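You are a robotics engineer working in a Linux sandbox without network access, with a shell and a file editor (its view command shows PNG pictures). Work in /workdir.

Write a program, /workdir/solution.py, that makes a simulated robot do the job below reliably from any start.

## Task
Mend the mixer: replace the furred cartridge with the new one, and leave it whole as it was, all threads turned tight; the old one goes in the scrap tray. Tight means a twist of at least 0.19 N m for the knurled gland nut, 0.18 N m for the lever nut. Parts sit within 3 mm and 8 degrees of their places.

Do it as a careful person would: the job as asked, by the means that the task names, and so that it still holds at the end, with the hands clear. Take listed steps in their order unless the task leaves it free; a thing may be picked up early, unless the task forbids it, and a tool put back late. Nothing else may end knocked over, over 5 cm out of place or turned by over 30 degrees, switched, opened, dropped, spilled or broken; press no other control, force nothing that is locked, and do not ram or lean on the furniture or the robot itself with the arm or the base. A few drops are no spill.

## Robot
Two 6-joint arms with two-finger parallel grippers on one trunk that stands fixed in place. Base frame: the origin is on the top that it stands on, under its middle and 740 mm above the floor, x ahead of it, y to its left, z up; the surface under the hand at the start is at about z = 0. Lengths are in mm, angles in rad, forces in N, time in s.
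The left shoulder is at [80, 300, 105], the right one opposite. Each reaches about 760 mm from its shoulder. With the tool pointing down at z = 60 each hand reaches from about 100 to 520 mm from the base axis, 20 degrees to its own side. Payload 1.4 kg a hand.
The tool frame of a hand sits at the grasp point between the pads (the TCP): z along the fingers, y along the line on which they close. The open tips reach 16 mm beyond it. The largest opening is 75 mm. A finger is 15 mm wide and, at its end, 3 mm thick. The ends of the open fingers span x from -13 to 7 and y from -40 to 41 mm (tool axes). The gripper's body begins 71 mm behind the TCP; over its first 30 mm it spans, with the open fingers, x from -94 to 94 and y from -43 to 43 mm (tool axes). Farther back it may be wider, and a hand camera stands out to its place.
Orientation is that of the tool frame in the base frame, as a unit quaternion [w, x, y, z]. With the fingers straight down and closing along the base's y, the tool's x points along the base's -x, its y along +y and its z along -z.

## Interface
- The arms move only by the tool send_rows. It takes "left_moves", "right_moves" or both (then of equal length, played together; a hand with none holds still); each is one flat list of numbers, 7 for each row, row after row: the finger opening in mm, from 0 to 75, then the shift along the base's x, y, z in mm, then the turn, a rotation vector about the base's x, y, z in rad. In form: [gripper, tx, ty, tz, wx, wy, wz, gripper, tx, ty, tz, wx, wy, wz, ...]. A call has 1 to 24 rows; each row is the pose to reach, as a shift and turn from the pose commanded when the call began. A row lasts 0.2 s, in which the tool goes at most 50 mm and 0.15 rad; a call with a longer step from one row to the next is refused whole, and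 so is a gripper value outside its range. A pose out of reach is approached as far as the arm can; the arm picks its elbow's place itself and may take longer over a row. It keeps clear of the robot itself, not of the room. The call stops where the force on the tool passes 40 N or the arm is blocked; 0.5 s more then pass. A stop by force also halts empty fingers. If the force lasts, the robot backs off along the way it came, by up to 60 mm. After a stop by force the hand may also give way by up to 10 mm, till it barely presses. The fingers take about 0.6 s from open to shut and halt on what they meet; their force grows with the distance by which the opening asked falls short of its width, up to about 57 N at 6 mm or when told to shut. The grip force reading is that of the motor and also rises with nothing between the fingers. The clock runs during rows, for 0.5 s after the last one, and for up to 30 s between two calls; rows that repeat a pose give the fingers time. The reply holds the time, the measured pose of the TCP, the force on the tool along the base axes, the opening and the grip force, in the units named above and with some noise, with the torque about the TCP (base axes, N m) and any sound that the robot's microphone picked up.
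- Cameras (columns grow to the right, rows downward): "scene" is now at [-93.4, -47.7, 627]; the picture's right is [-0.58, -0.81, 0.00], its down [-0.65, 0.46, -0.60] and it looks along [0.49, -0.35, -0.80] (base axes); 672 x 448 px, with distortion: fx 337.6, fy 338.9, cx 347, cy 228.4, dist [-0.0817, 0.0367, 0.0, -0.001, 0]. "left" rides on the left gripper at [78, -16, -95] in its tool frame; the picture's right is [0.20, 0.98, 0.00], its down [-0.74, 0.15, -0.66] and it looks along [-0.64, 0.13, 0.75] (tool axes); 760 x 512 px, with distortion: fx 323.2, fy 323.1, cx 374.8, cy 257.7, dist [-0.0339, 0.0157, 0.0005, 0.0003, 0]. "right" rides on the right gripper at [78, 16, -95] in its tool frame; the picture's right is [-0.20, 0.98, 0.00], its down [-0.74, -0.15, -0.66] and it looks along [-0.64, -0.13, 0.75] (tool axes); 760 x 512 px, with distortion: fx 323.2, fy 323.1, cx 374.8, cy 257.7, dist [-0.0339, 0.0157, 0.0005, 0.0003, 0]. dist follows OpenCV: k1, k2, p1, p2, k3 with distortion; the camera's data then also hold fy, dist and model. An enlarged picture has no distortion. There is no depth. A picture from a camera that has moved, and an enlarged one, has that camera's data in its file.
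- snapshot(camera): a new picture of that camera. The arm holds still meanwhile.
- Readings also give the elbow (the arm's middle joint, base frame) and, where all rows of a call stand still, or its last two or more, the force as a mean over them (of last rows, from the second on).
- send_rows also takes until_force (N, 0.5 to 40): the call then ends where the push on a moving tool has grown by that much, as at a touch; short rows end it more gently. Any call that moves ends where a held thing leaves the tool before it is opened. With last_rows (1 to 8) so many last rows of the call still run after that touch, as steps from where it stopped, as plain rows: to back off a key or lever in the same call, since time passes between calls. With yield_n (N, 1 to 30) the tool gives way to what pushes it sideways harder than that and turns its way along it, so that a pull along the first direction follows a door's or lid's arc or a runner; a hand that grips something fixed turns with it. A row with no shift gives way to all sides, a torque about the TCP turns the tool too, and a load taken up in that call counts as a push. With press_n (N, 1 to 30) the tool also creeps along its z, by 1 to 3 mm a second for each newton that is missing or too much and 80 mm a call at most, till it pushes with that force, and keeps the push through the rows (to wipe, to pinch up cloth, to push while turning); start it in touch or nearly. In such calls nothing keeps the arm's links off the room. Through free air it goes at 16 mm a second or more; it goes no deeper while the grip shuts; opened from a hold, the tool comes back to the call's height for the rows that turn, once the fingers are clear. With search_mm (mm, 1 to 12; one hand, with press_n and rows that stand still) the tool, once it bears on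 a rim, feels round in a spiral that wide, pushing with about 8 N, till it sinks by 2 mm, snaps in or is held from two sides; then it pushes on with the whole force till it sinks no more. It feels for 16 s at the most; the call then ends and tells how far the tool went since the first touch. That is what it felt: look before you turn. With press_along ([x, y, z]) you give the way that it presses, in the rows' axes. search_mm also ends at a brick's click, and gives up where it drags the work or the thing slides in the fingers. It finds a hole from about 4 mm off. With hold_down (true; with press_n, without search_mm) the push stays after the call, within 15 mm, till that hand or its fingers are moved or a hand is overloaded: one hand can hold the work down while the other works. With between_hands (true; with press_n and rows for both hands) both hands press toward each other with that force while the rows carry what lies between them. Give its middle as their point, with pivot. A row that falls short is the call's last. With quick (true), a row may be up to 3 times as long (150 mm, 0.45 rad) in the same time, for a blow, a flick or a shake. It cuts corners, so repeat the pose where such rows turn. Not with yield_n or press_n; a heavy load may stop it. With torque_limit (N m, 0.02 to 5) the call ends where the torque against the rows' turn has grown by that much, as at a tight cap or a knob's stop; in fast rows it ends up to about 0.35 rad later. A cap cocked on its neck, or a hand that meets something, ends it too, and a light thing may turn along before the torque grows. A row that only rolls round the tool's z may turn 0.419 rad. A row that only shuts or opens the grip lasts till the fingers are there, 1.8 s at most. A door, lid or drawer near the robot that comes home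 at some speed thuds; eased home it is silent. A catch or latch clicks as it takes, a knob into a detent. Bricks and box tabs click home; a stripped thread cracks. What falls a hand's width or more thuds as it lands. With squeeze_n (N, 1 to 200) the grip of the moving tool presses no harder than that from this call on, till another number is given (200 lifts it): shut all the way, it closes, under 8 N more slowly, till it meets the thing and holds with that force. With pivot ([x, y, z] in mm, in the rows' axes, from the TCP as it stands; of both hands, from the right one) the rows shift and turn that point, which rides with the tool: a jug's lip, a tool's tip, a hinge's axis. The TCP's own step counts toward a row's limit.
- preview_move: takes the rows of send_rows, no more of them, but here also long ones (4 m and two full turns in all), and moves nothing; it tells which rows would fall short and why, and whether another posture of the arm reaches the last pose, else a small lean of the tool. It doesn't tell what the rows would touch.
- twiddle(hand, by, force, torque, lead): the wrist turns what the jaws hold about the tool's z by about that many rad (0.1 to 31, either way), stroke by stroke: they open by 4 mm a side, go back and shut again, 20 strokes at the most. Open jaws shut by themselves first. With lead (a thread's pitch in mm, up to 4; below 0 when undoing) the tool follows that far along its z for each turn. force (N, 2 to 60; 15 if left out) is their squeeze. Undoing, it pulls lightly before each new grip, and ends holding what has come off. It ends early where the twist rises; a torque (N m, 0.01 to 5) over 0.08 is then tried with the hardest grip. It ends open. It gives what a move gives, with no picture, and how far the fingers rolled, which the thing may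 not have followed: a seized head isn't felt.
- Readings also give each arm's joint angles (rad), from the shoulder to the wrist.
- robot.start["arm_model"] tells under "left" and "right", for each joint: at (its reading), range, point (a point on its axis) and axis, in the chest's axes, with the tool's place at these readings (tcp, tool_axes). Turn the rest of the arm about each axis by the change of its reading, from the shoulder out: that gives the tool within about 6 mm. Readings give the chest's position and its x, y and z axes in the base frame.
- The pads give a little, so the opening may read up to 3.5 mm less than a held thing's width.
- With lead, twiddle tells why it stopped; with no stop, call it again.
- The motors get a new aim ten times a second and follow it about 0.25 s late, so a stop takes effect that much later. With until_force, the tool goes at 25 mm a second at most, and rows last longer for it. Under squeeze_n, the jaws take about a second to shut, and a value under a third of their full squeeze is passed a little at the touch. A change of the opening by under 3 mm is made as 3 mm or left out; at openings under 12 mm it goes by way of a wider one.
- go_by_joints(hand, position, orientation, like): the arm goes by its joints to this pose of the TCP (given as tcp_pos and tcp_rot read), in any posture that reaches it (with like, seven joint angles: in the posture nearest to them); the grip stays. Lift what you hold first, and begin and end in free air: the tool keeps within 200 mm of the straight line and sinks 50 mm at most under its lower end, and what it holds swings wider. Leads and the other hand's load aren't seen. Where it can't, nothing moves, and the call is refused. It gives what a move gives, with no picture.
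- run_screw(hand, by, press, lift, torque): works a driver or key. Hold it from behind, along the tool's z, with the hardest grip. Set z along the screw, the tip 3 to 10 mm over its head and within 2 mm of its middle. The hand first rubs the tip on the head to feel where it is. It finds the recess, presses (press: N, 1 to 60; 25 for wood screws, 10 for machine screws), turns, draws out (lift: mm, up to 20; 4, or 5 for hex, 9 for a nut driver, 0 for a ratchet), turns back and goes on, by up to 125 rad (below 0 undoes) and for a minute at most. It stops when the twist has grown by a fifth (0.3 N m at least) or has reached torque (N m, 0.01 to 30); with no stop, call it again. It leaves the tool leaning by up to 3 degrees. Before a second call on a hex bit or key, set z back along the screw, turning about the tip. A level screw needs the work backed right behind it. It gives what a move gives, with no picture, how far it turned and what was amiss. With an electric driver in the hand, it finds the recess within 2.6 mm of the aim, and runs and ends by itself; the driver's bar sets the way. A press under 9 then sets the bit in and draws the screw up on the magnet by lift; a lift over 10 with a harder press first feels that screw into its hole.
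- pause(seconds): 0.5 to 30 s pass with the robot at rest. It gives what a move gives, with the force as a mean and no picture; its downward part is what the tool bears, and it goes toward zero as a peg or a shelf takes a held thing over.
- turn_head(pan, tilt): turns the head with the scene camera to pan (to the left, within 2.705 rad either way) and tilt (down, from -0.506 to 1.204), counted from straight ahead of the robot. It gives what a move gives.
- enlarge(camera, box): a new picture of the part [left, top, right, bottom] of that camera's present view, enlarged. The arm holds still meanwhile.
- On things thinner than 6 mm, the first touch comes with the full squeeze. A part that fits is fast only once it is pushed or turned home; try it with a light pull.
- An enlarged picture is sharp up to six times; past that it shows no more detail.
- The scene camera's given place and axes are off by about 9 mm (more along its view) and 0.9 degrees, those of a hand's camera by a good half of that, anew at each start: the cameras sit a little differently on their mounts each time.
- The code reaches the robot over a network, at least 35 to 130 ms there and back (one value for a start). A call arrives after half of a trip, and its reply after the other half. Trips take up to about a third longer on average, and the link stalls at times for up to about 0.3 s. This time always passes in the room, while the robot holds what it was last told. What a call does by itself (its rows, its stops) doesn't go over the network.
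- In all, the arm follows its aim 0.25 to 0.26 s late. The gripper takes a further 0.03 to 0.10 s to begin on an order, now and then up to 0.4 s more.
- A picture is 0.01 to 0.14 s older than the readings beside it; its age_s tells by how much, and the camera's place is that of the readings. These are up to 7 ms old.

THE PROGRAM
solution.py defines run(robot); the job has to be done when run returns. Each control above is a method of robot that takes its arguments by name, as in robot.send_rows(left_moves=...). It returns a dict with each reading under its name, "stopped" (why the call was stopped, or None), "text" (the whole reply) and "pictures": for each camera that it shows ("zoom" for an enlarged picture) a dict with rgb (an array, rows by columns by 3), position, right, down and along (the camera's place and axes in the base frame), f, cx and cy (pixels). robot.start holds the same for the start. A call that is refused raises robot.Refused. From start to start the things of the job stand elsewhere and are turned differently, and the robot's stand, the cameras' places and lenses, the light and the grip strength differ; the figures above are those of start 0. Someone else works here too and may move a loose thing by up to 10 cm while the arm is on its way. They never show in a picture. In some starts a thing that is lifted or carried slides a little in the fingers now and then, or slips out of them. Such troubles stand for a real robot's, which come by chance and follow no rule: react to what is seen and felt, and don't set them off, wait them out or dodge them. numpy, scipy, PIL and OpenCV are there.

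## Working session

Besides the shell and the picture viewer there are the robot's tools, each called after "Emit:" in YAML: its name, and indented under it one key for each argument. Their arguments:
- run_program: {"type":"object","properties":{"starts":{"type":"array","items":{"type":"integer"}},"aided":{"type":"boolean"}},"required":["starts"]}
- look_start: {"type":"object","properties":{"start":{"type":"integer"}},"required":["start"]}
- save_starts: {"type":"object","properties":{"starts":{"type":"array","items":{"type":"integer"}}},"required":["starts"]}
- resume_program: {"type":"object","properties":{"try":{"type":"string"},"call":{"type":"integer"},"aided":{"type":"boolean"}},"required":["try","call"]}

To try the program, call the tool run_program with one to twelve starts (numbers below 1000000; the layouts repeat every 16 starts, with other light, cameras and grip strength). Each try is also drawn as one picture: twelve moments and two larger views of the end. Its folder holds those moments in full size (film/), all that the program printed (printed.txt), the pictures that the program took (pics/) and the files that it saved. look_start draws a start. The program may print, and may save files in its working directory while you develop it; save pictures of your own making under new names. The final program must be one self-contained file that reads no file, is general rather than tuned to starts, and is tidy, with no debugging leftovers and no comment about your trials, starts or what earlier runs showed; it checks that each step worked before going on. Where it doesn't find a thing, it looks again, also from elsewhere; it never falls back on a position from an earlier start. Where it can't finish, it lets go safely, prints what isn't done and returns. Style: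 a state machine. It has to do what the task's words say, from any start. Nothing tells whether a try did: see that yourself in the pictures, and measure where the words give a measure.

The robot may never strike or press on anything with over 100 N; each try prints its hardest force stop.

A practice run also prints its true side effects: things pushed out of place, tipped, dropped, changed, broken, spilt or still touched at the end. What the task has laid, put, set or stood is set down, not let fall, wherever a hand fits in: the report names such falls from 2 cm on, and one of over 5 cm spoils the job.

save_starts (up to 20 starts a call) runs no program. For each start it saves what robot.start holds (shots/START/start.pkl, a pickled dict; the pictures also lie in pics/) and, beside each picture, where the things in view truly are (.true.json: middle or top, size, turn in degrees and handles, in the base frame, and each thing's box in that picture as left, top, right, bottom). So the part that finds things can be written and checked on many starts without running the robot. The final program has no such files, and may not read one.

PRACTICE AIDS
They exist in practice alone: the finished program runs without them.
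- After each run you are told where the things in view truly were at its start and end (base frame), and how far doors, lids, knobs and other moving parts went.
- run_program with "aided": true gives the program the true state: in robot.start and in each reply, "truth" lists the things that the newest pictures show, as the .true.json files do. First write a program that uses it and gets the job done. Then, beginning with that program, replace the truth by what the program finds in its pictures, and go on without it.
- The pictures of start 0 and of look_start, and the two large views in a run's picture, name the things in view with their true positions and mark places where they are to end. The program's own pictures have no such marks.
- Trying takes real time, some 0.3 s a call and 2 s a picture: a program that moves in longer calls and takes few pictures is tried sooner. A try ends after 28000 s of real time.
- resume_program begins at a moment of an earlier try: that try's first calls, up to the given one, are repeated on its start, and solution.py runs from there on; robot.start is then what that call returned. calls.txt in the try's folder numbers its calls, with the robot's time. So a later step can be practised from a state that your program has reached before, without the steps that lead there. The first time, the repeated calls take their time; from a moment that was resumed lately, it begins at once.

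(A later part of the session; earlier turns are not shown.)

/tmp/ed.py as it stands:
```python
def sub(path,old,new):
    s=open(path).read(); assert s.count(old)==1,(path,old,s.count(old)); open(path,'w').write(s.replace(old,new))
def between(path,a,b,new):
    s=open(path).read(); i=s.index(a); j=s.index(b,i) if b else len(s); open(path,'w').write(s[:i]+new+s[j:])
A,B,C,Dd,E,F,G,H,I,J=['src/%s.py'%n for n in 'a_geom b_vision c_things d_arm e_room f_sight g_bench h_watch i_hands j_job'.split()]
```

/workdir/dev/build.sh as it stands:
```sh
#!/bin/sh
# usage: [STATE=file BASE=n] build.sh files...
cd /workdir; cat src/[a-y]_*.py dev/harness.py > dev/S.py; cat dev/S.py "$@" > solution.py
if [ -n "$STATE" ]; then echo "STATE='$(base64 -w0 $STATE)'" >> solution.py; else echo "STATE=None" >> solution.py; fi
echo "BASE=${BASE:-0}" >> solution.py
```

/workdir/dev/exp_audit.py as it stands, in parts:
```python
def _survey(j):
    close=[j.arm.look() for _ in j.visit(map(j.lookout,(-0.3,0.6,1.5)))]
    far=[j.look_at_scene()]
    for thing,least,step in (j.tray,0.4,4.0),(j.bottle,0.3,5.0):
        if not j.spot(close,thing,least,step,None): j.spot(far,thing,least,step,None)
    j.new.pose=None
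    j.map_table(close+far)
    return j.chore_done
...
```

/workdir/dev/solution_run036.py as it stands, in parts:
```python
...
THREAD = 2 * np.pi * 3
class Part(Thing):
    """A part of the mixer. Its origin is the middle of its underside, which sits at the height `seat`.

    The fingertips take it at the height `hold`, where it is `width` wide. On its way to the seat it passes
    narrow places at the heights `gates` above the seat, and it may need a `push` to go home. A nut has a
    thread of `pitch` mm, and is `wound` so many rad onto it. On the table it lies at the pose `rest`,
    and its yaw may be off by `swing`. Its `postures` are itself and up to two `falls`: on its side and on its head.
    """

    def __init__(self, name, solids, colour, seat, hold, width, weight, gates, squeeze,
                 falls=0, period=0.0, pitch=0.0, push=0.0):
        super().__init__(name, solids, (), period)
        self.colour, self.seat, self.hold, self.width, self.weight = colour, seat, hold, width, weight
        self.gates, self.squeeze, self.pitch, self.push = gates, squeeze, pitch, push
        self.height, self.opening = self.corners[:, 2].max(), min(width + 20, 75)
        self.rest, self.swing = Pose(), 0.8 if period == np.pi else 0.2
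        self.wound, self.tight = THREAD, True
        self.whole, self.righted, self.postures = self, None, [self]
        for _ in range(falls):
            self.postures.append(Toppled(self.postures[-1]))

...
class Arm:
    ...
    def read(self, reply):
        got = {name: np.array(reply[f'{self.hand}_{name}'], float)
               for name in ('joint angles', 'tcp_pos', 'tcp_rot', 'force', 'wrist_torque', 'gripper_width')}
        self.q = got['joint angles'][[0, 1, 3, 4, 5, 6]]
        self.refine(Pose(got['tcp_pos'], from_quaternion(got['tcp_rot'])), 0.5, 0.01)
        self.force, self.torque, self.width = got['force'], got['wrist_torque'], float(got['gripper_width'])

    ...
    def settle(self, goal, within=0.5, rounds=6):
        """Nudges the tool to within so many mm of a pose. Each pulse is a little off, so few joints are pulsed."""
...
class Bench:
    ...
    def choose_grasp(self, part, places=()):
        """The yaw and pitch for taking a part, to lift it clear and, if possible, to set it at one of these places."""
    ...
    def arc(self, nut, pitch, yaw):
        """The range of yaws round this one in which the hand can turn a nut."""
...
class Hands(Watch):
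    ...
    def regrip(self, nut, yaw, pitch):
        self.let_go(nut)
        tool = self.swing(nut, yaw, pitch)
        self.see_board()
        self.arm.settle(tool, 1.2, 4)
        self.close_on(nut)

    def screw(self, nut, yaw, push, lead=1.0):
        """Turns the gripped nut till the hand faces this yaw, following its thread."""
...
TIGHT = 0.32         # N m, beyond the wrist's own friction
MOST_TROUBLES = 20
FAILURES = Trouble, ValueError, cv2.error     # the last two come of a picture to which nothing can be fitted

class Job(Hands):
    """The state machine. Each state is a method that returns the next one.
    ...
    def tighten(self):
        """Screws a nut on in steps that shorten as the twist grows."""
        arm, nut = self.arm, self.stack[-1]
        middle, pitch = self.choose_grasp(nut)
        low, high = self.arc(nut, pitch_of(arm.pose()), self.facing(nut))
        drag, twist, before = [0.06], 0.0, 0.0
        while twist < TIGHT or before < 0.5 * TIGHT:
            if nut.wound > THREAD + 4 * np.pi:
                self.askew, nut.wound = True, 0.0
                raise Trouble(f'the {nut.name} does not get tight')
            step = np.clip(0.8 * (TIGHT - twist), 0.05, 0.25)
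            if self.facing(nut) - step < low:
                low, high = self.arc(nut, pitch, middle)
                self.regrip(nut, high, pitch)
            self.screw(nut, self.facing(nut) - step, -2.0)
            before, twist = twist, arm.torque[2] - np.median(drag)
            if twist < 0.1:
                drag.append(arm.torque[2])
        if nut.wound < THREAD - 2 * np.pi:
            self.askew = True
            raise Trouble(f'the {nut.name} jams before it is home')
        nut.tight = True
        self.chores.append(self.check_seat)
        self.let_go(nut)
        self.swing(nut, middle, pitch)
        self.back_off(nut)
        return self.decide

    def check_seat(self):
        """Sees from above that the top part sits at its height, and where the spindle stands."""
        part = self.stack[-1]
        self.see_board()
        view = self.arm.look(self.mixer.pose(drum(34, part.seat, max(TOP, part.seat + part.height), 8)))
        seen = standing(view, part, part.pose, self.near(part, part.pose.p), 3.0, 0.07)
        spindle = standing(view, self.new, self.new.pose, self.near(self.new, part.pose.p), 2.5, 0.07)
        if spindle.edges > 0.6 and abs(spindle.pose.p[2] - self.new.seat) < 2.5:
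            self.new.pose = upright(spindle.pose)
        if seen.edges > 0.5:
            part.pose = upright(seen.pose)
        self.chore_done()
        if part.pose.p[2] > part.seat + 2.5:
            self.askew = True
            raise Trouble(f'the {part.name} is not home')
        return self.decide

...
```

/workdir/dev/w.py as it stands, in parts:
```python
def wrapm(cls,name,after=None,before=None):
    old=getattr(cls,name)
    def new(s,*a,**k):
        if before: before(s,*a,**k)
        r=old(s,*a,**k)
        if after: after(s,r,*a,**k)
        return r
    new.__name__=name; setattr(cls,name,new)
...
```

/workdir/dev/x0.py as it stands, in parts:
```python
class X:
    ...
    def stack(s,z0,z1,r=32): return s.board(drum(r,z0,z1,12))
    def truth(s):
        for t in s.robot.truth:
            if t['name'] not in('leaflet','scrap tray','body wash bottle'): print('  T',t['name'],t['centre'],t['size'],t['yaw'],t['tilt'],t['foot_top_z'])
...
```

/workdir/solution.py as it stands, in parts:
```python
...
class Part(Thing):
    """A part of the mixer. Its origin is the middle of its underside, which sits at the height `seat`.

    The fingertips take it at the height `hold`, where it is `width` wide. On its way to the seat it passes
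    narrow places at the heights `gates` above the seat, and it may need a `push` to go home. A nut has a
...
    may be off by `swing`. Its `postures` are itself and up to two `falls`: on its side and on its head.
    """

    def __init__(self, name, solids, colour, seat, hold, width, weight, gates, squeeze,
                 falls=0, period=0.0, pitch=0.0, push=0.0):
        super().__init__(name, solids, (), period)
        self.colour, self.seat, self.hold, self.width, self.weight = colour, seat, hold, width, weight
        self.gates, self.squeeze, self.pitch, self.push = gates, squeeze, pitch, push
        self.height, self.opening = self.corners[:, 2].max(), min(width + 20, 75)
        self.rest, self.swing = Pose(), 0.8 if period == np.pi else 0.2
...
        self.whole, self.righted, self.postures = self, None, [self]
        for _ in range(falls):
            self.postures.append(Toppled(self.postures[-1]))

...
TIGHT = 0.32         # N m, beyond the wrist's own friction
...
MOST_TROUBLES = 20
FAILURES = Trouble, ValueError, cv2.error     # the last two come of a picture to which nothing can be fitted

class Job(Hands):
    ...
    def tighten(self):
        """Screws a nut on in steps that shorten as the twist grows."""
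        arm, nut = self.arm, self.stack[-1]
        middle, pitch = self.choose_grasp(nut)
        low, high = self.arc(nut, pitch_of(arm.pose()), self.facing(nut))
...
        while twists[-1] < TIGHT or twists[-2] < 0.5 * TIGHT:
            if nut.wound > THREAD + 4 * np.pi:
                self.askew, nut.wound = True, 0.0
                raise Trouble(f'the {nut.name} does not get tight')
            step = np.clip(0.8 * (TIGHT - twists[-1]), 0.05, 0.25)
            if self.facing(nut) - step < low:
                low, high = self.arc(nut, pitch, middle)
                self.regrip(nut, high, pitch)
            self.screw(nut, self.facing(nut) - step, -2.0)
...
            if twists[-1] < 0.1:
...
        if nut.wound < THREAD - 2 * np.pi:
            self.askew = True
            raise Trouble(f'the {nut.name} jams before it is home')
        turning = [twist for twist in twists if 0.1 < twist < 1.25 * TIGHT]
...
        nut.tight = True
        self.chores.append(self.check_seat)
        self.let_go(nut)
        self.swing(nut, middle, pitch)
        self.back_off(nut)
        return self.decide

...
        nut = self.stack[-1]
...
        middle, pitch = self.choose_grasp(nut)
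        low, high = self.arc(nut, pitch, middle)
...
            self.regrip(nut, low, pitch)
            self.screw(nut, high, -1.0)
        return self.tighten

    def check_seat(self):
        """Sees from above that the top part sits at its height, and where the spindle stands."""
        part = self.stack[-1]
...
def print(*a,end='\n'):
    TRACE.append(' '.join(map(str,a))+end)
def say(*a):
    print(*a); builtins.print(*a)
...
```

Emit:
resume_program:
  try: "032_start170"
  call: 771
  aided: true

```text
start 170: the program ran to its end; ended at 2772 s after 1033 calls; force stops 0; side effects: none; picture: runs/048_start170/film.png
truly, at the start (base frame, mm): new cartridge middle [290.0, -265.0, 45.0], turned 26.0 degrees; chrome sleeve middle [250.0, -130.0, 69.0], turned -90.0 degrees; mixer lever middle [222.0, -130.0, 108.0], turned -90.0 degrees; lever nut middle [250.0, -130.0, 124.0], turned -90.0 degrees; scrap tray middle [230.0, -440.0, 13.0], turned -90.0 degrees; leaflet middle [532.0, -68.0, 133.0], turned -98.0 degrees
truly, at the end (base frame, mm): chrome sleeve middle [250.0, -131.0, 69.0], turned -91.0 degrees; mixer lever middle [222.0, -129.0, 108.0], turned -94.0 degrees; lever nut middle [250.0, -130.0, 124.0], turned -160.0 degrees; furred cartridge middle [232.0, -441.0, 49.0], turned -169.0 degrees; scrap tray top [230.0, -440.0, 4.0], turned -90.0 degrees; leaflet middle [533.0, -66.0, 133.0], turned -98.0 degrees; scrap tray middle [230.0, -440.0, 13.0], turned -90.0 degrees
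true yaw, lever yaw, tilt (-148.0, -94.0, 0)
backed 3 strokes to (77.0, -92.0, 0) stop at (-169.0, -94.0, 0) run 0.295
backed 3 strokes to (55.0, -92.0, 0) stop at (-162.0, -94.0, 0) run 0.211
backed 3 strokes to (62.0, -92.0, 0) stop at (-170.0, -94.0, 0) run 0.217
backed 2 strokes to (-140.0, -92.0, 0) stop at (-165.0, -94.0, 0) run 0.223
backed 2 strokes to (-137.0, -92.0, 0) stop at (-167.0, -94.0, 0) run 0.229
backed 2 strokes to (-139.0, -92.0, 0) stop at (-165.0, -94.0, 0) run 0.235
backed 4 strokes to (-103.0, -92.0, 0) stop at (-163.0, -94.0, 0) run 0.213
backed 4 strokes to (-101.0, -92.0, 0) stop at (-151.0, -94.0, 0) run 0.275
backed 3 strokes to (75.0, -92.0, 0) stop at (-157.0, -94.0, 0) run 0.233
backed 3 strokes to (69.0, -92.0, 0) stop at (-160.0, -94.0, 0) run 0.195
end [1030] grip 46 -> 45.6 [ 264.67 -130.06  125.85] F [-0.6 -0.8 -1.5] T [ 0.04 -0.02  0.03]
```

Emit:
resume_program:
  try: "027_start102"
  call: 769
  aided: true

```text
start 102: the program ran to its end; ended at 2771 s after 1084 calls; force stops 0; side effects: none; picture: runs/049_start102/film.png
truly, at the start (base frame, mm): new cartridge middle [236.0, 4.0, 45.0], turned 140.0 degrees; chrome sleeve middle [350.0, 120.0, 69.0], turned -90.0 degrees; mixer lever middle [322.0, 120.0, 108.0], turned -90.0 degrees; lever nut middle [350.0, 120.0, 124.0], turned -90.0 degrees; scrap tray top [330.0, -190.0, 4.0], turned -90.0 degrees; scrap tray middle [330.0, -190.0, 13.0], turned -90.0 degrees; body wash bottle middle [135.0, -460.0, 52.0], turned -81.0 degrees; leaflet middle [606.0, 35.0, 133.0], turned -78.0 degrees
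truly, at the end (base frame, mm): chrome sleeve middle [351.0, 120.0, 69.0], turned -88.0 degrees; mixer lever middle [321.0, 121.0, 108.0], turned -94.0 degrees; lever nut middle [350.0, 120.0, 124.0], turned -176.0 degrees; furred cartridge middle [362.0, -182.0, 49.0], turned -116.0 degrees; scrap tray top [330.0, -190.0, 4.0], turned -90.0 degrees; scrap tray middle [330.0, -190.0, 13.0], turned -90.0 degrees; body wash bottle middle [135.0, -460.0, 52.0], turned -81.0 degrees; leaflet middle [606.0, 35.0, 133.0], turned -78.0 degrees
true yaw, lever yaw, tilt (-132.0, -94.0, 0)
backed 3 strokes to (55.0, -92.0, 0) stop at (-163.0, -94.0, 0) run 0.253
backed 3 strokes to (30.0, -92.0, 0) stop at (-155.0, -94.0, 0) run 0.225
backed 3 strokes to (36.0, -92.0, 0) stop at (-172.0, -94.0, 0) run 0.247
backed 2 strokes to (-166.0, -92.0, 0) stop at (-165.0, -94.0, 0) run 0.251
backed 2 strokes to (-157.0, -92.0, 0) stop at (-170.0, -94.0, 0) run 0.291
backed 2 strokes to (-162.0, -92.0, 0) stop at (-158.0, -94.0, 0) run 0.221
backed 4 strokes to (-142.0, -92.0, 0) stop at (-163.0, -94.0, 0) run 0.215
backed 4 strokes to (-147.0, -92.0, 0) stop at (-168.0, -94.0, 0) run 0.251
backed 3 strokes to (22.0, -92.0, 0) stop at (-166.0, -94.0, 0) run 0.307
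backed 3 strokes to (26.0, -92.0, 0) stop at (-177.0, -94.0, 0) run 0.279
end [1081] grip 46 -> 45.6 [350.97 119.51 126.55] F [-1.3  2.1 -2.7] T [-0.03 -0.05  0.  ]
```

```bash
cd /workdir && rm -r src && cp -r dev/src_v8 src && cat src/*.py | cmp - dev/solution_run036.py && python3 - <<'EOF'
exec(open('/tmp/ed.py').read())
sub(C,"""    thread of `pitch` mm, and is `wound` so many rad onto it. On the table it lies at the pose `rest`,
    and its yaw may be off by `swing`. Its `postures` are itself and up to two `falls`: on its side and on its head.
""","""    thread of `pitch` mm, and is `wound` so many rad onto it; `drag` lists the wrist's torques while it runs free,
    and `retries` is how often it may yet be slackened. On the table a part lies at the pose `rest`, and its yaw
    may be off by `swing`. Its `postures` are itself and up to two `falls`: on its side and on its head.
""")
sub(C,"self.wound, self.tight = THREAD, True","self.wound, self.tight, self.drag, self.retries = THREAD, True, [0.06], 3")
sub(J,"""MOST_TROUBLES = 20
""","""SNUG = 0.21          # N m, which a nut is to take while it still turns
MOST_TROUBLES = 20
""")
sub(J,"""        drag, twist, before = [0.06], 0.0, 0.0
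        while twist < TIGHT or before < 0.5 * TIGHT:
""","""        twists = [0.0, 0.0]
        while twists[-1] < TIGHT or twists[-2] < 0.5 * TIGHT:
""")
sub(J,"np.clip(0.8 * (TIGHT - twist), 0.05, 0.25)","np.clip(0.8 * (TIGHT - twists[-1]), 0.05, 0.25)")
sub(J,"""            before, twist = twist, arm.torque[2] - np.median(drag)
            if twist < 0.1:
                drag.append(arm.torque[2])
""","""            twists.append(arm.torque[2] - np.median(nut.drag))
            if twists[-1] < 0.1:
                nut.drag.append(arm.torque[2])
""")
sub(J,"""        nut.tight = True
        self.chores.append(self.check_seat)
""","""        turning = [twist for twist in twists if 0.1 < twist < 1.25 * TIGHT]
        if np.mean(turning[-10:] or [0]) < SNUG and nut.retries:
            return self.slacken
        nut.tight = True
        self.chores.append(self.check_seat)
""")
sub(J,"""    def check_seat(self):
""","""    def slacken(self):
        \"\"\"Turns back a nut that has stopped before its twist had built up, so that the part under it can settle.\"\"\"
        nut = self.stack[-1]
        print(f'slacken: the {nut.name} has stopped early')
        middle, pitch = self.choose_grasp(nut)
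        low, high = self.arc(nut, pitch, middle)
        nut.retries -= 1
        for _ in range(int(2.5 * np.pi / max(high - low, 0.1)) + 1):
            self.regrip(nut, low, pitch)
            self.screw(nut, high, -1.0)
        return self.tighten

    def check_seat(self):
""")
EOF
cat src/*.py > solution.py; cp solution.py dev/solution_v10.py; python3 dev/lint.py solution.py | tail -2; awk 'length>120' solution.py; diff dev/solution_run036.py solution.py
sed -i "s/fit tighten finish/fit tighten slacken finish/" dev/w.py
cat > dev/exp_slack.py <<'EOF'


Job.undo=_undo
def _survey2(j):
    _survey(j)
    j.new.pose=j.old.pose; j.old.pose=None; j.stack=list(j.wanted); j.scrapped=True; j.stack[-1].tight=False; j.stack[-1].wound=21.3; j.stack[-1].drag=[0.045]*60
    return j.chore_done
_survey2.__name__='survey'
Job.survey=_survey2
CURVE=[]
wrapm(Job,'screw',lambda j,r,nut,yaw,push,lead=1.0: CURVE.append(j.arm.torque[2]-np.median(nut.drag)))
def _rep(j,r):
    t=REC[0].truth.get('lever nut'); say('[%d] tighten ->'%REC[0].n,r.__name__,'true yaw',t['yaw'],'last',np.array(CURVE[-12:]))
wrapm(Job,'tighten',_rep)
EOF
dev/build.sh dev/w.py dev/exp_audit.py dev/exp_slack.py && python3 -c "import ast;ast.parse(open('solution.py').read())"
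```

```text
stored never read set()
read never stored ['FRICTION', 'LAG_ROWS', 'PLAY', 'PULSE_NOISE', 'Refused', 'STIFFNESS', 'cycle', 'default_rng', 'edges', 'get', 'heappop', 'heappush', 'integers', 'inv', 'islice', 'join', 'namedtuple', 'normal', 'pinv', 'pop', 'product', 'svd']
692,693c692,694
<     thread of `pitch` mm, and is `wound` so many rad onto it. On the table it lies at the pose `rest`,
<     and its yaw may be off by `swing`. Its `postures` are itself and up to two `falls`: on its side and on its head.
---
>     thread of `pitch` mm, and is `wound` so many rad onto it; `drag` lists the wrist's torques while it runs free,
>     and `retries` is how often it may yet be slackened. On the table a part lies at the pose `rest`, and its yaw
>     may be off by `swing`. Its `postures` are itself and up to two `falls`: on its side and on its head.
703c704
<         self.wound, self.tight = THREAD, True
---
>         self.wound, self.tight, self.drag, self.retries = THREAD, True, [0.06], 3
1957a1959
> SNUG = 0.21          # N m, which a nut is to take while it still turns
2196,2197c2198,2199
<         drag, twist, before = [0.06], 0.0, 0.0
<         while twist < TIGHT or before < 0.5 * TIGHT:
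---
>         twists = [0.0, 0.0]
>         while twists[-1] < TIGHT or twists[-2] < 0.5 * TIGHT:
2201c2203
<             step = np.clip(0.8 * (TIGHT - twist), 0.05, 0.25)
---
>             step = np.clip(0.8 * (TIGHT - twists[-1]), 0.05, 0.25)
2206,2208c2208,2210
<             before, twist = twist, arm.torque[2] - np.median(drag)
<             if twist < 0.1:
<                 drag.append(arm.torque[2])
---
>             twists.append(arm.torque[2] - np.median(nut.drag))
>             if twists[-1] < 0.1:
>                 nut.drag.append(arm.torque[2])
2211a2214,2216
>         turning = [twist for twist in twists if 0.1 < twist < 1.25 * TIGHT]
>         if np.mean(turning[-10:] or [0]) < SNUG and nut.retries:
>             return self.slacken
2217a2223,2234
> 
>     def slacken(self):
>         """Turns back a nut that has stopped before its twist had built up, so that the part under it can settle."""
>         nut = self.stack[-1]
>         print(f'slacken: the {nut.name} has stopped early')
>         middle, pitch = self.choose_grasp(nut)
>         low, high = self.arc(nut, pitch, middle)
>         nut.retries -= 1
>         for _ in range(int(2.5 * np.pi / max(high - low, 0.1)) + 1):
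>             self.regrip(nut, low, pitch)
>             self.screw(nut, high, -1.0)
>         return self.tighten
```

Emit:
resume_program:
  try: "032_start173"
  call: 802
  aided: true

```text
start 173: the program ran to its end; ended at 1370 s after 152 calls; force stops 0; side effects: none; picture: runs/050_start173/film.png
truly, at the start (base frame, mm): new cartridge middle [334.0, -344.0, 45.0], turned -130.0 degrees; chrome sleeve middle [300.0, -180.0, 69.0], turned -90.0 degrees; mixer lever middle [272.0, -180.0, 108.0], turned -90.0 degrees; lever nut middle [300.0, -180.0, 124.0], turned -90.0 degrees; leaflet middle [547.0, -270.0, 133.0], turned -103.0 degrees; scrap tray middle [280.0, -490.0, 13.0], turned -90.0 degrees
truly, at the end (base frame, mm): chrome sleeve middle [300.0, -181.0, 69.0], turned -94.0 degrees; mixer lever middle [272.0, -179.0, 108.0], turned -94.0 degrees; lever nut middle [300.0, -180.0, 124.0], turned 85.0 degrees; furred cartridge middle [281.0, -495.0, 49.0], turned -156.0 degrees; scrap tray top [280.0, -490.0, 4.0], turned -90.0 degrees; scrap tray middle [280.0, -490.0, 13.0], turned -90.0 degrees; leaflet middle [547.0, -270.0, 133.0], turned -103.0 degrees
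[32] tighten -> slacken true yaw -176.0 last [0.64 0.48]
[146] tighten -> decide true yaw 85.0 last [0.21 0.18 0.16 0.18 0.26 0.23 0.16 0.23 0.29 0.24 0.21 0.52]
end The mixer is mended.
```

```bash
cd /workdir && cat src/*.py > solution.py && cmp solution.py dev/solution_v10.py && echo final-in-place && grep -c "" solution.py && grep -nE "open\(|pickle|truth|imwrite" solution.py; ls runs | grep -E "start4[01][0-9]"
```

```text
final-in-place
2327
```

Emit:
run_program:
  starts: [400,401,403,404,405,406,407,408,410,413,414,415]

```text
start 400: the program ran to its end; ended at 1149 s after 777 calls; force stops 0; side effects: none; picture: runs/051_start400/film.png
truly, at the start (base frame, mm): new cartridge middle [136.0, -95.0, 45.0], turned -165.0 degrees; chrome sleeve middle [250.0, -80.0, 69.0], turned -90.0 degrees; mixer lever middle [222.0, -80.0, 108.0], turned -90.0 degrees; lever nut middle [250.0, -80.0, 124.0], turned -90.0 degrees; scrap tray top [318.0, -307.0, 4.0], turned 112.0 degrees; scrap tray middle [318.0, -307.0, 13.0], turned 112.0 degrees; leaflet middle [544.0, -32.0, 133.0], turned -84.0 degrees
truly, at the end (base frame, mm): chrome sleeve middle [251.0, -80.0, 69.0], turned -91.0 degrees; mixer lever middle [221.0, -79.0, 108.0], turned -94.0 degrees; lever nut middle [250.0, -80.0, 124.0], turned -164.0 degrees; furred cartridge middle [321.0, -311.0, 49.0], turned -141.0 degrees; scrap tray top [318.0, -307.0, 4.0], turned 112.0 degrees; scrap tray middle [318.0, -307.0, 13.0], turned 112.0 degrees; leaflet middle [544.0, -32.0, 133.0], turned -84.0 degrees
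The mixer is mended.

start 401: the program ran to its end; ended at 1207 s after 836 calls; force stops 0; side effects: none; picture: runs/051_start401/film.png
truly, at the start (base frame, mm): new cartridge middle [270.0, -25.0, 45.0], turned 147.0 degrees; chrome sleeve middle [350.0, 120.0, 69.0], turned -90.0 degrees; mixer lever middle [322.0, 120.0, 108.0], turned -90.0 degrees; lever nut middle [350.0, 120.0, 124.0], turned -90.0 degrees; scrap tray top [330.0, -190.0, 4.0], turned -90.0 degrees; scrap tray middle [330.0, -190.0, 13.0], turned -90.0 degrees; leaflet middle [647.0, 132.0, 133.0], turned -84.0 degrees; body wash bottle middle [135.0, -460.0, 52.0], turned -81.0 degrees
truly, at the end (base frame, mm): chrome sleeve middle [350.0, 120.0, 69.0], turned -89.0 degrees; mixer lever middle [321.0, 121.0, 108.0], turned -94.0 degrees; lever nut middle [350.0, 120.0, 124.0], turned -156.0 degrees; furred cartridge middle [318.0, -182.0, 49.0], turned -130.0 degrees; scrap tray top [330.0, -190.0, 4.0], turned -90.0 degrees; scrap tray middle [330.0, -190.0, 13.0], turned -90.0 degrees; leaflet middle [647.0, 132.0, 133.0], turned -84.0 degrees
start_thread: stopped in row 19 (left hand): the held thing left the tool; the commanded pose is now the measured one
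The mixer is mended.

start 403: the program ran to its end; ended at 1828 s after 1256 calls; force stops 0; side effects: none; picture: runs/051_start403/film.png
truly, at the start (base frame, mm): new cartridge middle [460.0, -189.0, 45.0], turned -152.0 degrees; chrome sleeve middle [300.0, -130.0, 69.0], turned -90.0 degrees; mixer lever middle [272.0, -130.0, 108.0], turned -90.0 degrees; lever nut middle [300.0, -130.0, 124.0], turned -90.0 degrees; scrap tray top [376.0, -364.0, 4.0], turned 61.0 degrees; scrap tray middle [376.0, -364.0, 13.0], turned 61.0 degrees; leaflet middle [616.0, -116.0, 133.0], turned -91.0 degrees
truly, at the end (base frame, mm): chrome sleeve middle [300.0, -130.0, 69.0], turned -90.0 degrees; mixer lever middle [272.0, -129.0, 108.0], turned -94.0 degrees; lever nut middle [300.0, -130.0, 124.0], turned -173.0 degrees; furred cartridge middle [374.0, -370.0, 49.0], turned -138.0 degrees; scrap tray top [376.0, -364.0, 4.0], turned 61.0 degrees; scrap tray middle [376.0, -364.0, 13.0], turned 61.0 degrees; leaflet middle [616.0, -116.0, 133.0], turned -91.0 degrees
fit: the lever nut does not go on
fit: the lever nut does not go on
slacken: the lever nut has stopped early
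slacken: the lever nut has stopped early
The mixer is mended.

start 404: the program ran to its end; ended at 1669 s after 1105 calls; force stops 0; side effects: none; picture: runs/051_start404/film.png
truly, at the start (base frame, mm): new cartridge middle [358.0, -217.0, 45.0], turned 134.0 degrees; chrome sleeve middle [250.0, -180.0, 69.0], turned -90.0 degrees; mixer lever middle [222.0, -180.0, 108.0], turned -90.0 degrees; lever nut middle [250.0, -180.0, 124.0], turned -90.0 degrees; leaflet middle [546.0, -182.0, 133.0], turned -93.0 degrees; scrap tray middle [230.0, -490.0, 13.0], turned -90.0 degrees
truly, at the end (base frame, mm): chrome sleeve middle [250.0, -180.0, 69.0], turned -93.0 degrees; mixer lever middle [222.0, -179.0, 108.0], turned -94.0 degrees; lever nut middle [250.0, -180.0, 124.0], turned -164.0 degrees; furred cartridge middle [229.0, -490.0, 49.0], turned -169.0 degrees; scrap tray top [230.0, -490.0, 4.0], turned -90.0 degrees; scrap tray middle [230.0, -490.0, 13.0], turned -90.0 degrees; leaflet middle [546.0, -182.0, 133.0], turned -93.0 degrees
lift_clear: stopped in row 11 (right hand): the held thing left the tool; the commanded pose is now the measured one
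start_thread: stopped in row 15 (right hand): the held thing left the tool; the commanded pose is now the measured one
slacken: the lever nut has stopped early
slacken: the lever nut has stopped early
slacken: the lever nut has stopped early
The mixer is mended.

start 405: the program ran to its end; ended at 1266 s after 879 calls; force stops 0; side effects: none; picture: runs/051_start405/film.png
truly, at the start (base frame, mm): new cartridge middle [311.0, 151.0, 45.0], turned 117.0 degrees; chrome sleeve middle [198.0, 85.0, 69.0], turned -45.0 degrees; mixer lever middle [178.0, 65.0, 108.0], turned -45.0 degrees; lever nut middle [198.0, 85.0, 124.0], turned -45.0 degrees; scrap tray top [373.0, -47.0, 4.0], turned -21.0 degrees; leaflet middle [317.0, 373.0, 133.0], turned -40.0 degrees; body wash bottle middle [456.0, -477.0, 52.0], turned -36.0 degrees; scrap tray middle [373.0, -47.0, 13.0], turned -21.0 degrees
truly, at the end (base frame, mm): new cartridge middle [198.0, 85.0, 78.0], turned 132.0 degrees; chrome sleeve middle [199.0, 85.0, 69.0], turned -45.0 degrees; mixer lever middle [176.0, 66.0, 108.0], turned -49.0 degrees; lever nut middle [198.0, 85.0, 124.0], turned -108.0 degrees; furred cartridge middle [371.0, -54.0, 49.0], turned -76.0 degrees; scrap tray top [373.0, -47.0, 4.0], turned -21.0 degrees; scrap tray middle [373.0, -47.0, 13.0], turned -21.0 degrees; leaflet middle [317.0, 373.0, 133.0], turned -40.0 degrees; body wash bottle middle [456.0, -477.0, 52.0], turned -36.0 degrees
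fetch: the new cartridge is not where it was
The mixer is mended.

start 406: the program ran to its end; ended at 1366 s after 947 calls; force stops 0; side effects: none; picture: runs/051_start406/film.png
truly, at the start (base frame, mm): new cartridge middle [236.0, 4.0, 45.0], turned 140.0 degrees; chrome sleeve middle [350.0, 120.0, 69.0], turned -90.0 degrees; mixer lever middle [322.0, 120.0, 108.0], turned -90.0 degrees; lever nut middle [350.0, 120.0, 124.0], turned -90.0 degrees; scrap tray top [330.0, -190.0, 4.0], turned -90.0 degrees; scrap tray middle [330.0, -190.0, 13.0], turned -90.0 degrees; body wash bottle middle [135.0, -460.0, 52.0], turned -81.0 degrees; leaflet middle [606.0, 35.0, 133.0], turned -78.0 degrees
truly, at the end (base frame, mm): chrome sleeve middle [351.0, 120.0, 69.0], turned -88.0 degrees; mixer lever middle [321.0, 121.0, 108.0], turned -94.0 degrees; lever nut middle [350.0, 120.0, 124.0], turned 178.0 degrees; furred cartridge middle [359.0, -185.0, 49.0], turned -116.0 degrees; scrap tray top [330.0, -190.0, 4.0], turned -90.0 degrees; scrap tray middle [330.0, -190.0, 13.0], turned -90.0 degrees; body wash bottle middle [135.0, -460.0, 52.0], turned -81.0 degrees; leaflet middle [606.0, 35.0, 133.0], turned -78.0 degrees
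park: stopped in row 5 (left hand): the held thing left the tool; the commanded pose is now the measured one
start_thread: stopped in row 14 (left hand): the held thing left the tool; the commanded pose is now the measured one
slacken: the lever nut has stopped early
The mixer is mended.

start 407: the program ran to its end; ended at 1297 s after 918 calls; force stops 0; side effects: none; picture: runs/051_start407/film.png
truly, at the start (base frame, mm): new cartridge middle [347.0, -49.0, 45.0], turned 117.0 degrees; chrome sleeve middle [350.0, 120.0, 69.0], turned -90.0 degrees; mixer lever middle [322.0, 120.0, 108.0], turned -90.0 degrees; lever nut middle [350.0, 120.0, 124.0], turned -90.0 degrees; scrap tray top [330.0, -190.0, 4.0], turned -90.0 degrees; scrap tray middle [330.0, -190.0, 13.0], turned -90.0 degrees; body wash bottle middle [135.0, -460.0, 52.0], turned -81.0 degrees; leaflet middle [606.0, -11.0, 133.0], turned -100.0 degrees
truly, at the end (base frame, mm): chrome sleeve middle [350.0, 120.0, 69.0], turned -89.0 degrees; mixer lever middle [322.0, 122.0, 108.0], turned -94.0 degrees; lever nut middle [350.0, 120.0, 124.0], turned -176.0 degrees; furred cartridge middle [319.0, -186.0, 49.0], turned -142.0 degrees; scrap tray top [330.0, -190.0, 4.0], turned -90.0 degrees; scrap tray middle [330.0, -190.0, 13.0], turned -90.0 degrees
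fit: a pose is out of reach
start_thread: stopped in row 16 (left hand): the held thing left the tool; the commanded pose is now the measured one
The mixer is mended.

start 408: the program ran to its end; ended at 1287 s after 881 calls; force stops 0; side effects: none; picture: runs/051_start408/film.png
truly, at the start (base frame, mm): new cartridge middle [115.0, 2.0, 45.0], turned 21.0 degrees; chrome sleeve middle [198.0, 85.0, 69.0], turned -45.0 degrees; mixer lever middle [178.0, 65.0, 108.0], turned -45.0 degrees; lever nut middle [198.0, 85.0, 124.0], turned -45.0 degrees; scrap tray top [403.0, -148.0, 4.0], turned -45.0 degrees; leaflet middle [339.0, 332.0, 133.0], turned -33.0 degrees; scrap tray middle [403.0, -148.0, 13.0], turned -45.0 degrees; body wash bottle middle [456.0, -477.0, 52.0], turned -36.0 degrees
truly, at the end (base frame, mm): chrome sleeve middle [198.0, 85.0, 69.0], turned -44.0 degrees; mixer lever middle [177.0, 66.0, 108.0], turned -49.0 degrees; lever nut middle [198.0, 85.0, 124.0], turned -122.0 degrees; furred cartridge middle [402.0, -153.0, 49.0], turned -91.0 degrees; scrap tray top [403.0, -148.0, 4.0], turned -45.0 degrees; scrap tray middle [403.0, -148.0, 13.0], turned -45.0 degrees; leaflet middle [339.0, 332.0, 133.0], turned -33.0 degrees; body wash bottle middle [456.0, -477.0, 52.0], turned -36.0 degrees
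The mixer is mended.

start 410: the program ran to its end; ended at 1169 s after 816 calls; force stops 0; side effects: none; picture: runs/051_start410/film.png
truly, at the start (base frame, mm): new cartridge middle [290.0, -265.0, 45.0], turned 26.0 degrees; chrome sleeve middle [250.0, -130.0, 69.0], turned -90.0 degrees; mixer lever middle [222.0, -130.0, 108.0], turned -90.0 degrees; lever nut middle [250.0, -130.0, 124.0], turned -90.0 degrees; scrap tray middle [230.0, -440.0, 13.0], turned -90.0 degrees; leaflet middle [532.0, -68.0, 133.0], turned -98.0 degrees
truly, at the end (base frame, mm): chrome sleeve middle [250.0, -130.0, 69.0], turned -90.0 degrees; mixer lever middle [221.0, -129.0, 108.0], turned -94.0 degrees; lever nut middle [250.0, -130.0, 124.0], turned -146.0 degrees; furred cartridge middle [232.0, -443.0, 49.0], turned -171.0 degrees; scrap tray top [230.0, -440.0, 4.0], turned -90.0 degrees; scrap tray middle [230.0, -440.0, 13.0], turned -90.0 degrees; leaflet middle [532.0, -68.0, 133.0], turned -98.0 degrees
The mixer is mended.

start 413: the program ran to its end; ended at 1273 s after 865 calls; force stops 0; side effects: none; picture: runs/051_start413/film.png
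truly, at the start (base frame, mm): new cartridge middle [334.0, -344.0, 45.0], turned -130.0 degrees; chrome sleeve middle [300.0, -180.0, 69.0], turned -90.0 degrees; mixer lever middle [272.0, -180.0, 108.0], turned -90.0 degrees; lever nut middle [300.0, -180.0, 124.0], turned -90.0 degrees; leaflet middle [547.0, -270.0, 133.0], turned -103.0 degrees; scrap tray middle [280.0, -490.0, 13.0], turned -90.0 degrees
truly, at the end (base frame, mm): chrome sleeve middle [300.0, -180.0, 69.0], turned -90.0 degrees; mixer lever middle [271.0, -178.0, 108.0], turned -94.0 degrees; lever nut middle [300.0, -180.0, 124.0], turned -165.0 degrees; furred cartridge middle [284.0, -490.0, 49.0], turned -154.0 degrees; scrap tray top [280.0, -490.0, 4.0], turned -90.0 degrees; scrap tray middle [280.0, -490.0, 13.0], turned -90.0 degrees; leaflet middle [547.0, -270.0, 133.0], turned -103.0 degrees
slacken: the lever nut has stopped early
The mixer is mended.

start 414: the program ran to its end; ended at 1230 s after 871 calls; force stops 0; side effects: none; picture: runs/051_start414/film.png
truly, at the start (base frame, mm): new cartridge middle [266.0, 145.0, 45.0], turned -172.0 degrees; chrome sleeve middle [198.0, 85.0, 69.0], turned -45.0 degrees; mixer lever middle [178.0, 65.0, 108.0], turned -45.0 degrees; lever nut middle [198.0, 85.0, 124.0], turned -45.0 degrees; scrap tray top [347.0, -21.0, 4.0], turned -41.0 degrees; leaflet middle [355.0, 330.0, 133.0], turned -47.0 degrees; body wash bottle middle [456.0, -477.0, 52.0], turned -36.0 degrees; scrap tray middle [347.0, -21.0, 13.0], turned -41.0 degrees
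truly, at the end (base frame, mm): chrome sleeve middle [198.0, 86.0, 69.0], turned -45.0 degrees; mixer lever middle [177.0, 66.0, 108.0], turned -49.0 degrees; lever nut middle [198.0, 85.0, 124.0], turned -111.0 degrees; furred cartridge middle [347.0, -25.0, 49.0], turned -71.0 degrees; scrap tray top [347.0, -21.0, 4.0], turned -41.0 degrees; scrap tray middle [347.0, -21.0, 13.0], turned -41.0 degrees; leaflet middle [355.0, 330.0, 133.0], turned -47.0 degrees; body wash bottle middle [456.0, -477.0, 52.0], turned -36.0 degrees
The mixer is mended.

start 415: the program ran to its end; ended at 1204 s after 817 calls; force stops 0; side effects: none; picture: runs/051_start415/film.png
truly, at the start (base frame, mm): new cartridge middle [354.0, -93.0, 45.0], turned -167.0 degrees; chrome sleeve middle [250.0, -130.0, 69.0], turned -90.0 degrees; mixer lever middle [222.0, -130.0, 108.0], turned -90.0 degrees; lever nut middle [250.0, -130.0, 124.0], turned -90.0 degrees; scrap tray top [252.0, -315.0, 4.0], turned -161.0 degrees; scrap tray middle [252.0, -315.0, 13.0], turned -161.0 degrees; leaflet middle [564.0, -130.0, 133.0], turned -90.0 degrees
truly, at the end (base frame, mm): chrome sleeve middle [250.0, -130.0, 69.0], turned -90.0 degrees; mixer lever middle [221.0, -129.0, 108.0], turned -94.0 degrees; lever nut middle [250.0, -130.0, 124.0], turned -165.0 degrees; furred cartridge middle [257.0, -319.0, 49.0], turned -148.0 degrees; scrap tray top [252.0, -315.0, 4.0], turned -161.0 degrees; scrap tray middle [252.0, -315.0, 13.0], turned -161.0 degrees; leaflet middle [564.0, -130.0, 133.0], turned -90.0 degrees
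fetch: the white ring is not where it was
The mixer is mended.
```

```bash
cd /workdir; cmp solution.py dev/solution_v10.py && echo same; ls runs | tail -15; cat dev/mont.py; ls runs/051_start404
```

```text
same
048_start170
049_start102
050_start173
051_start400
051_start401
051_start403
051_start404
051_start405
051_start406
051_start407
051_start408
051_start410
051_start413
051_start414
051_start415
import cv2,numpy as np,sys,glob
def mont(files,out,cols=3,w=500,label=True):
    ims=[]
    for f in files:
        im=cv2.imread(f) if isinstance(f,str) else f
        im=cv2.resize(im,(w,int(w*512/760)),interpolation=cv2.INTER_AREA)
        if label and isinstance(f,str): cv2.putText(im,f.split('/')[-1][:-4],(4,16),0,0.55,(0,255,255),1,cv2.LINE_AA)
        ims.append(im)
    while len(ims)%cols: ims.append(ims[0]*0)
    cv2.imwrite(out,np.vstack([np.hstack(ims[i:i+cols]) for i in range(0,len(ims),cols)]))
if __name__=='__main__':
    mont(sys.argv[4:],sys.argv[1],int(sys.argv[2]),int(sys.argv[3]))
calls.txt
film
film.png
pics
printed.txt
solution.py
```

```bash
cd /workdir; ls runs/051_start404/film; tail -40 runs/051_start404/printed.txt; tail -3 runs/051_start404/calls.txt
```

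```text
00_0s.png
01_41s.png
02_91s.png
03_165s.png
04_255s.png
05_391s.png
06_570s.png
07_706s.png
08_870s.png
09_1131s.png
10_1394s.png
11_1669s.png
lift_clear: stopped in row 11 (right hand): the held thing left the tool; the commanded pose is now the measured one
start_thread: stopped in row 15 (right hand): the held thing left the tool; the commanded pose is now the measured one
slacken: the lever nut has stopped early
slacken: the lever nut has stopped early
slacken: the lever nut has stopped early
The mixer is mended.
1103 1666.1 s snapshot
1104 1666.3 s enlarge
1105 1668.8 s send_rows
```

View /workdir/runs/051_start404/film.png

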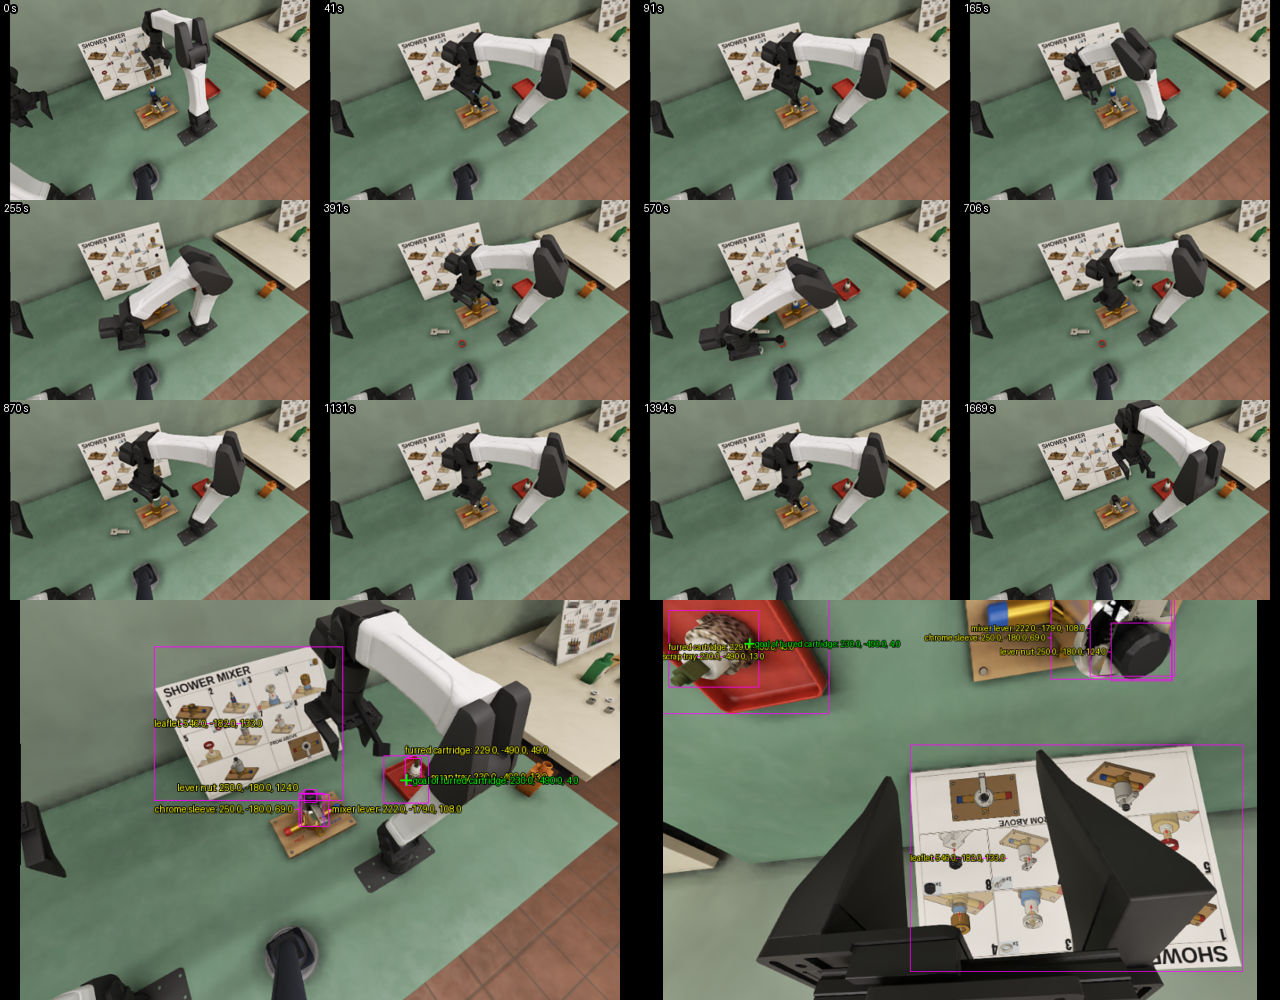

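```bash
cd /workdir; python3 - <<'E'
import cv2,glob,numpy as np
fs=sorted(glob.glob('runs/051_start*/film.png'))
for k in range(3):
    ims=[]
    for f in fs[4*k:4*k+4]:
        im=cv2.imread(f)[600:]
        cv2.putText(im,f.split('/')[1],(24,22),0,0.7,(0,255,255),2,cv2.LINE_AA)
        ims.append(im)
    cv2.imwrite(f'/tmp/end051_{k}.png',np.vstack(ims))
E
```

```text
(no output)
```

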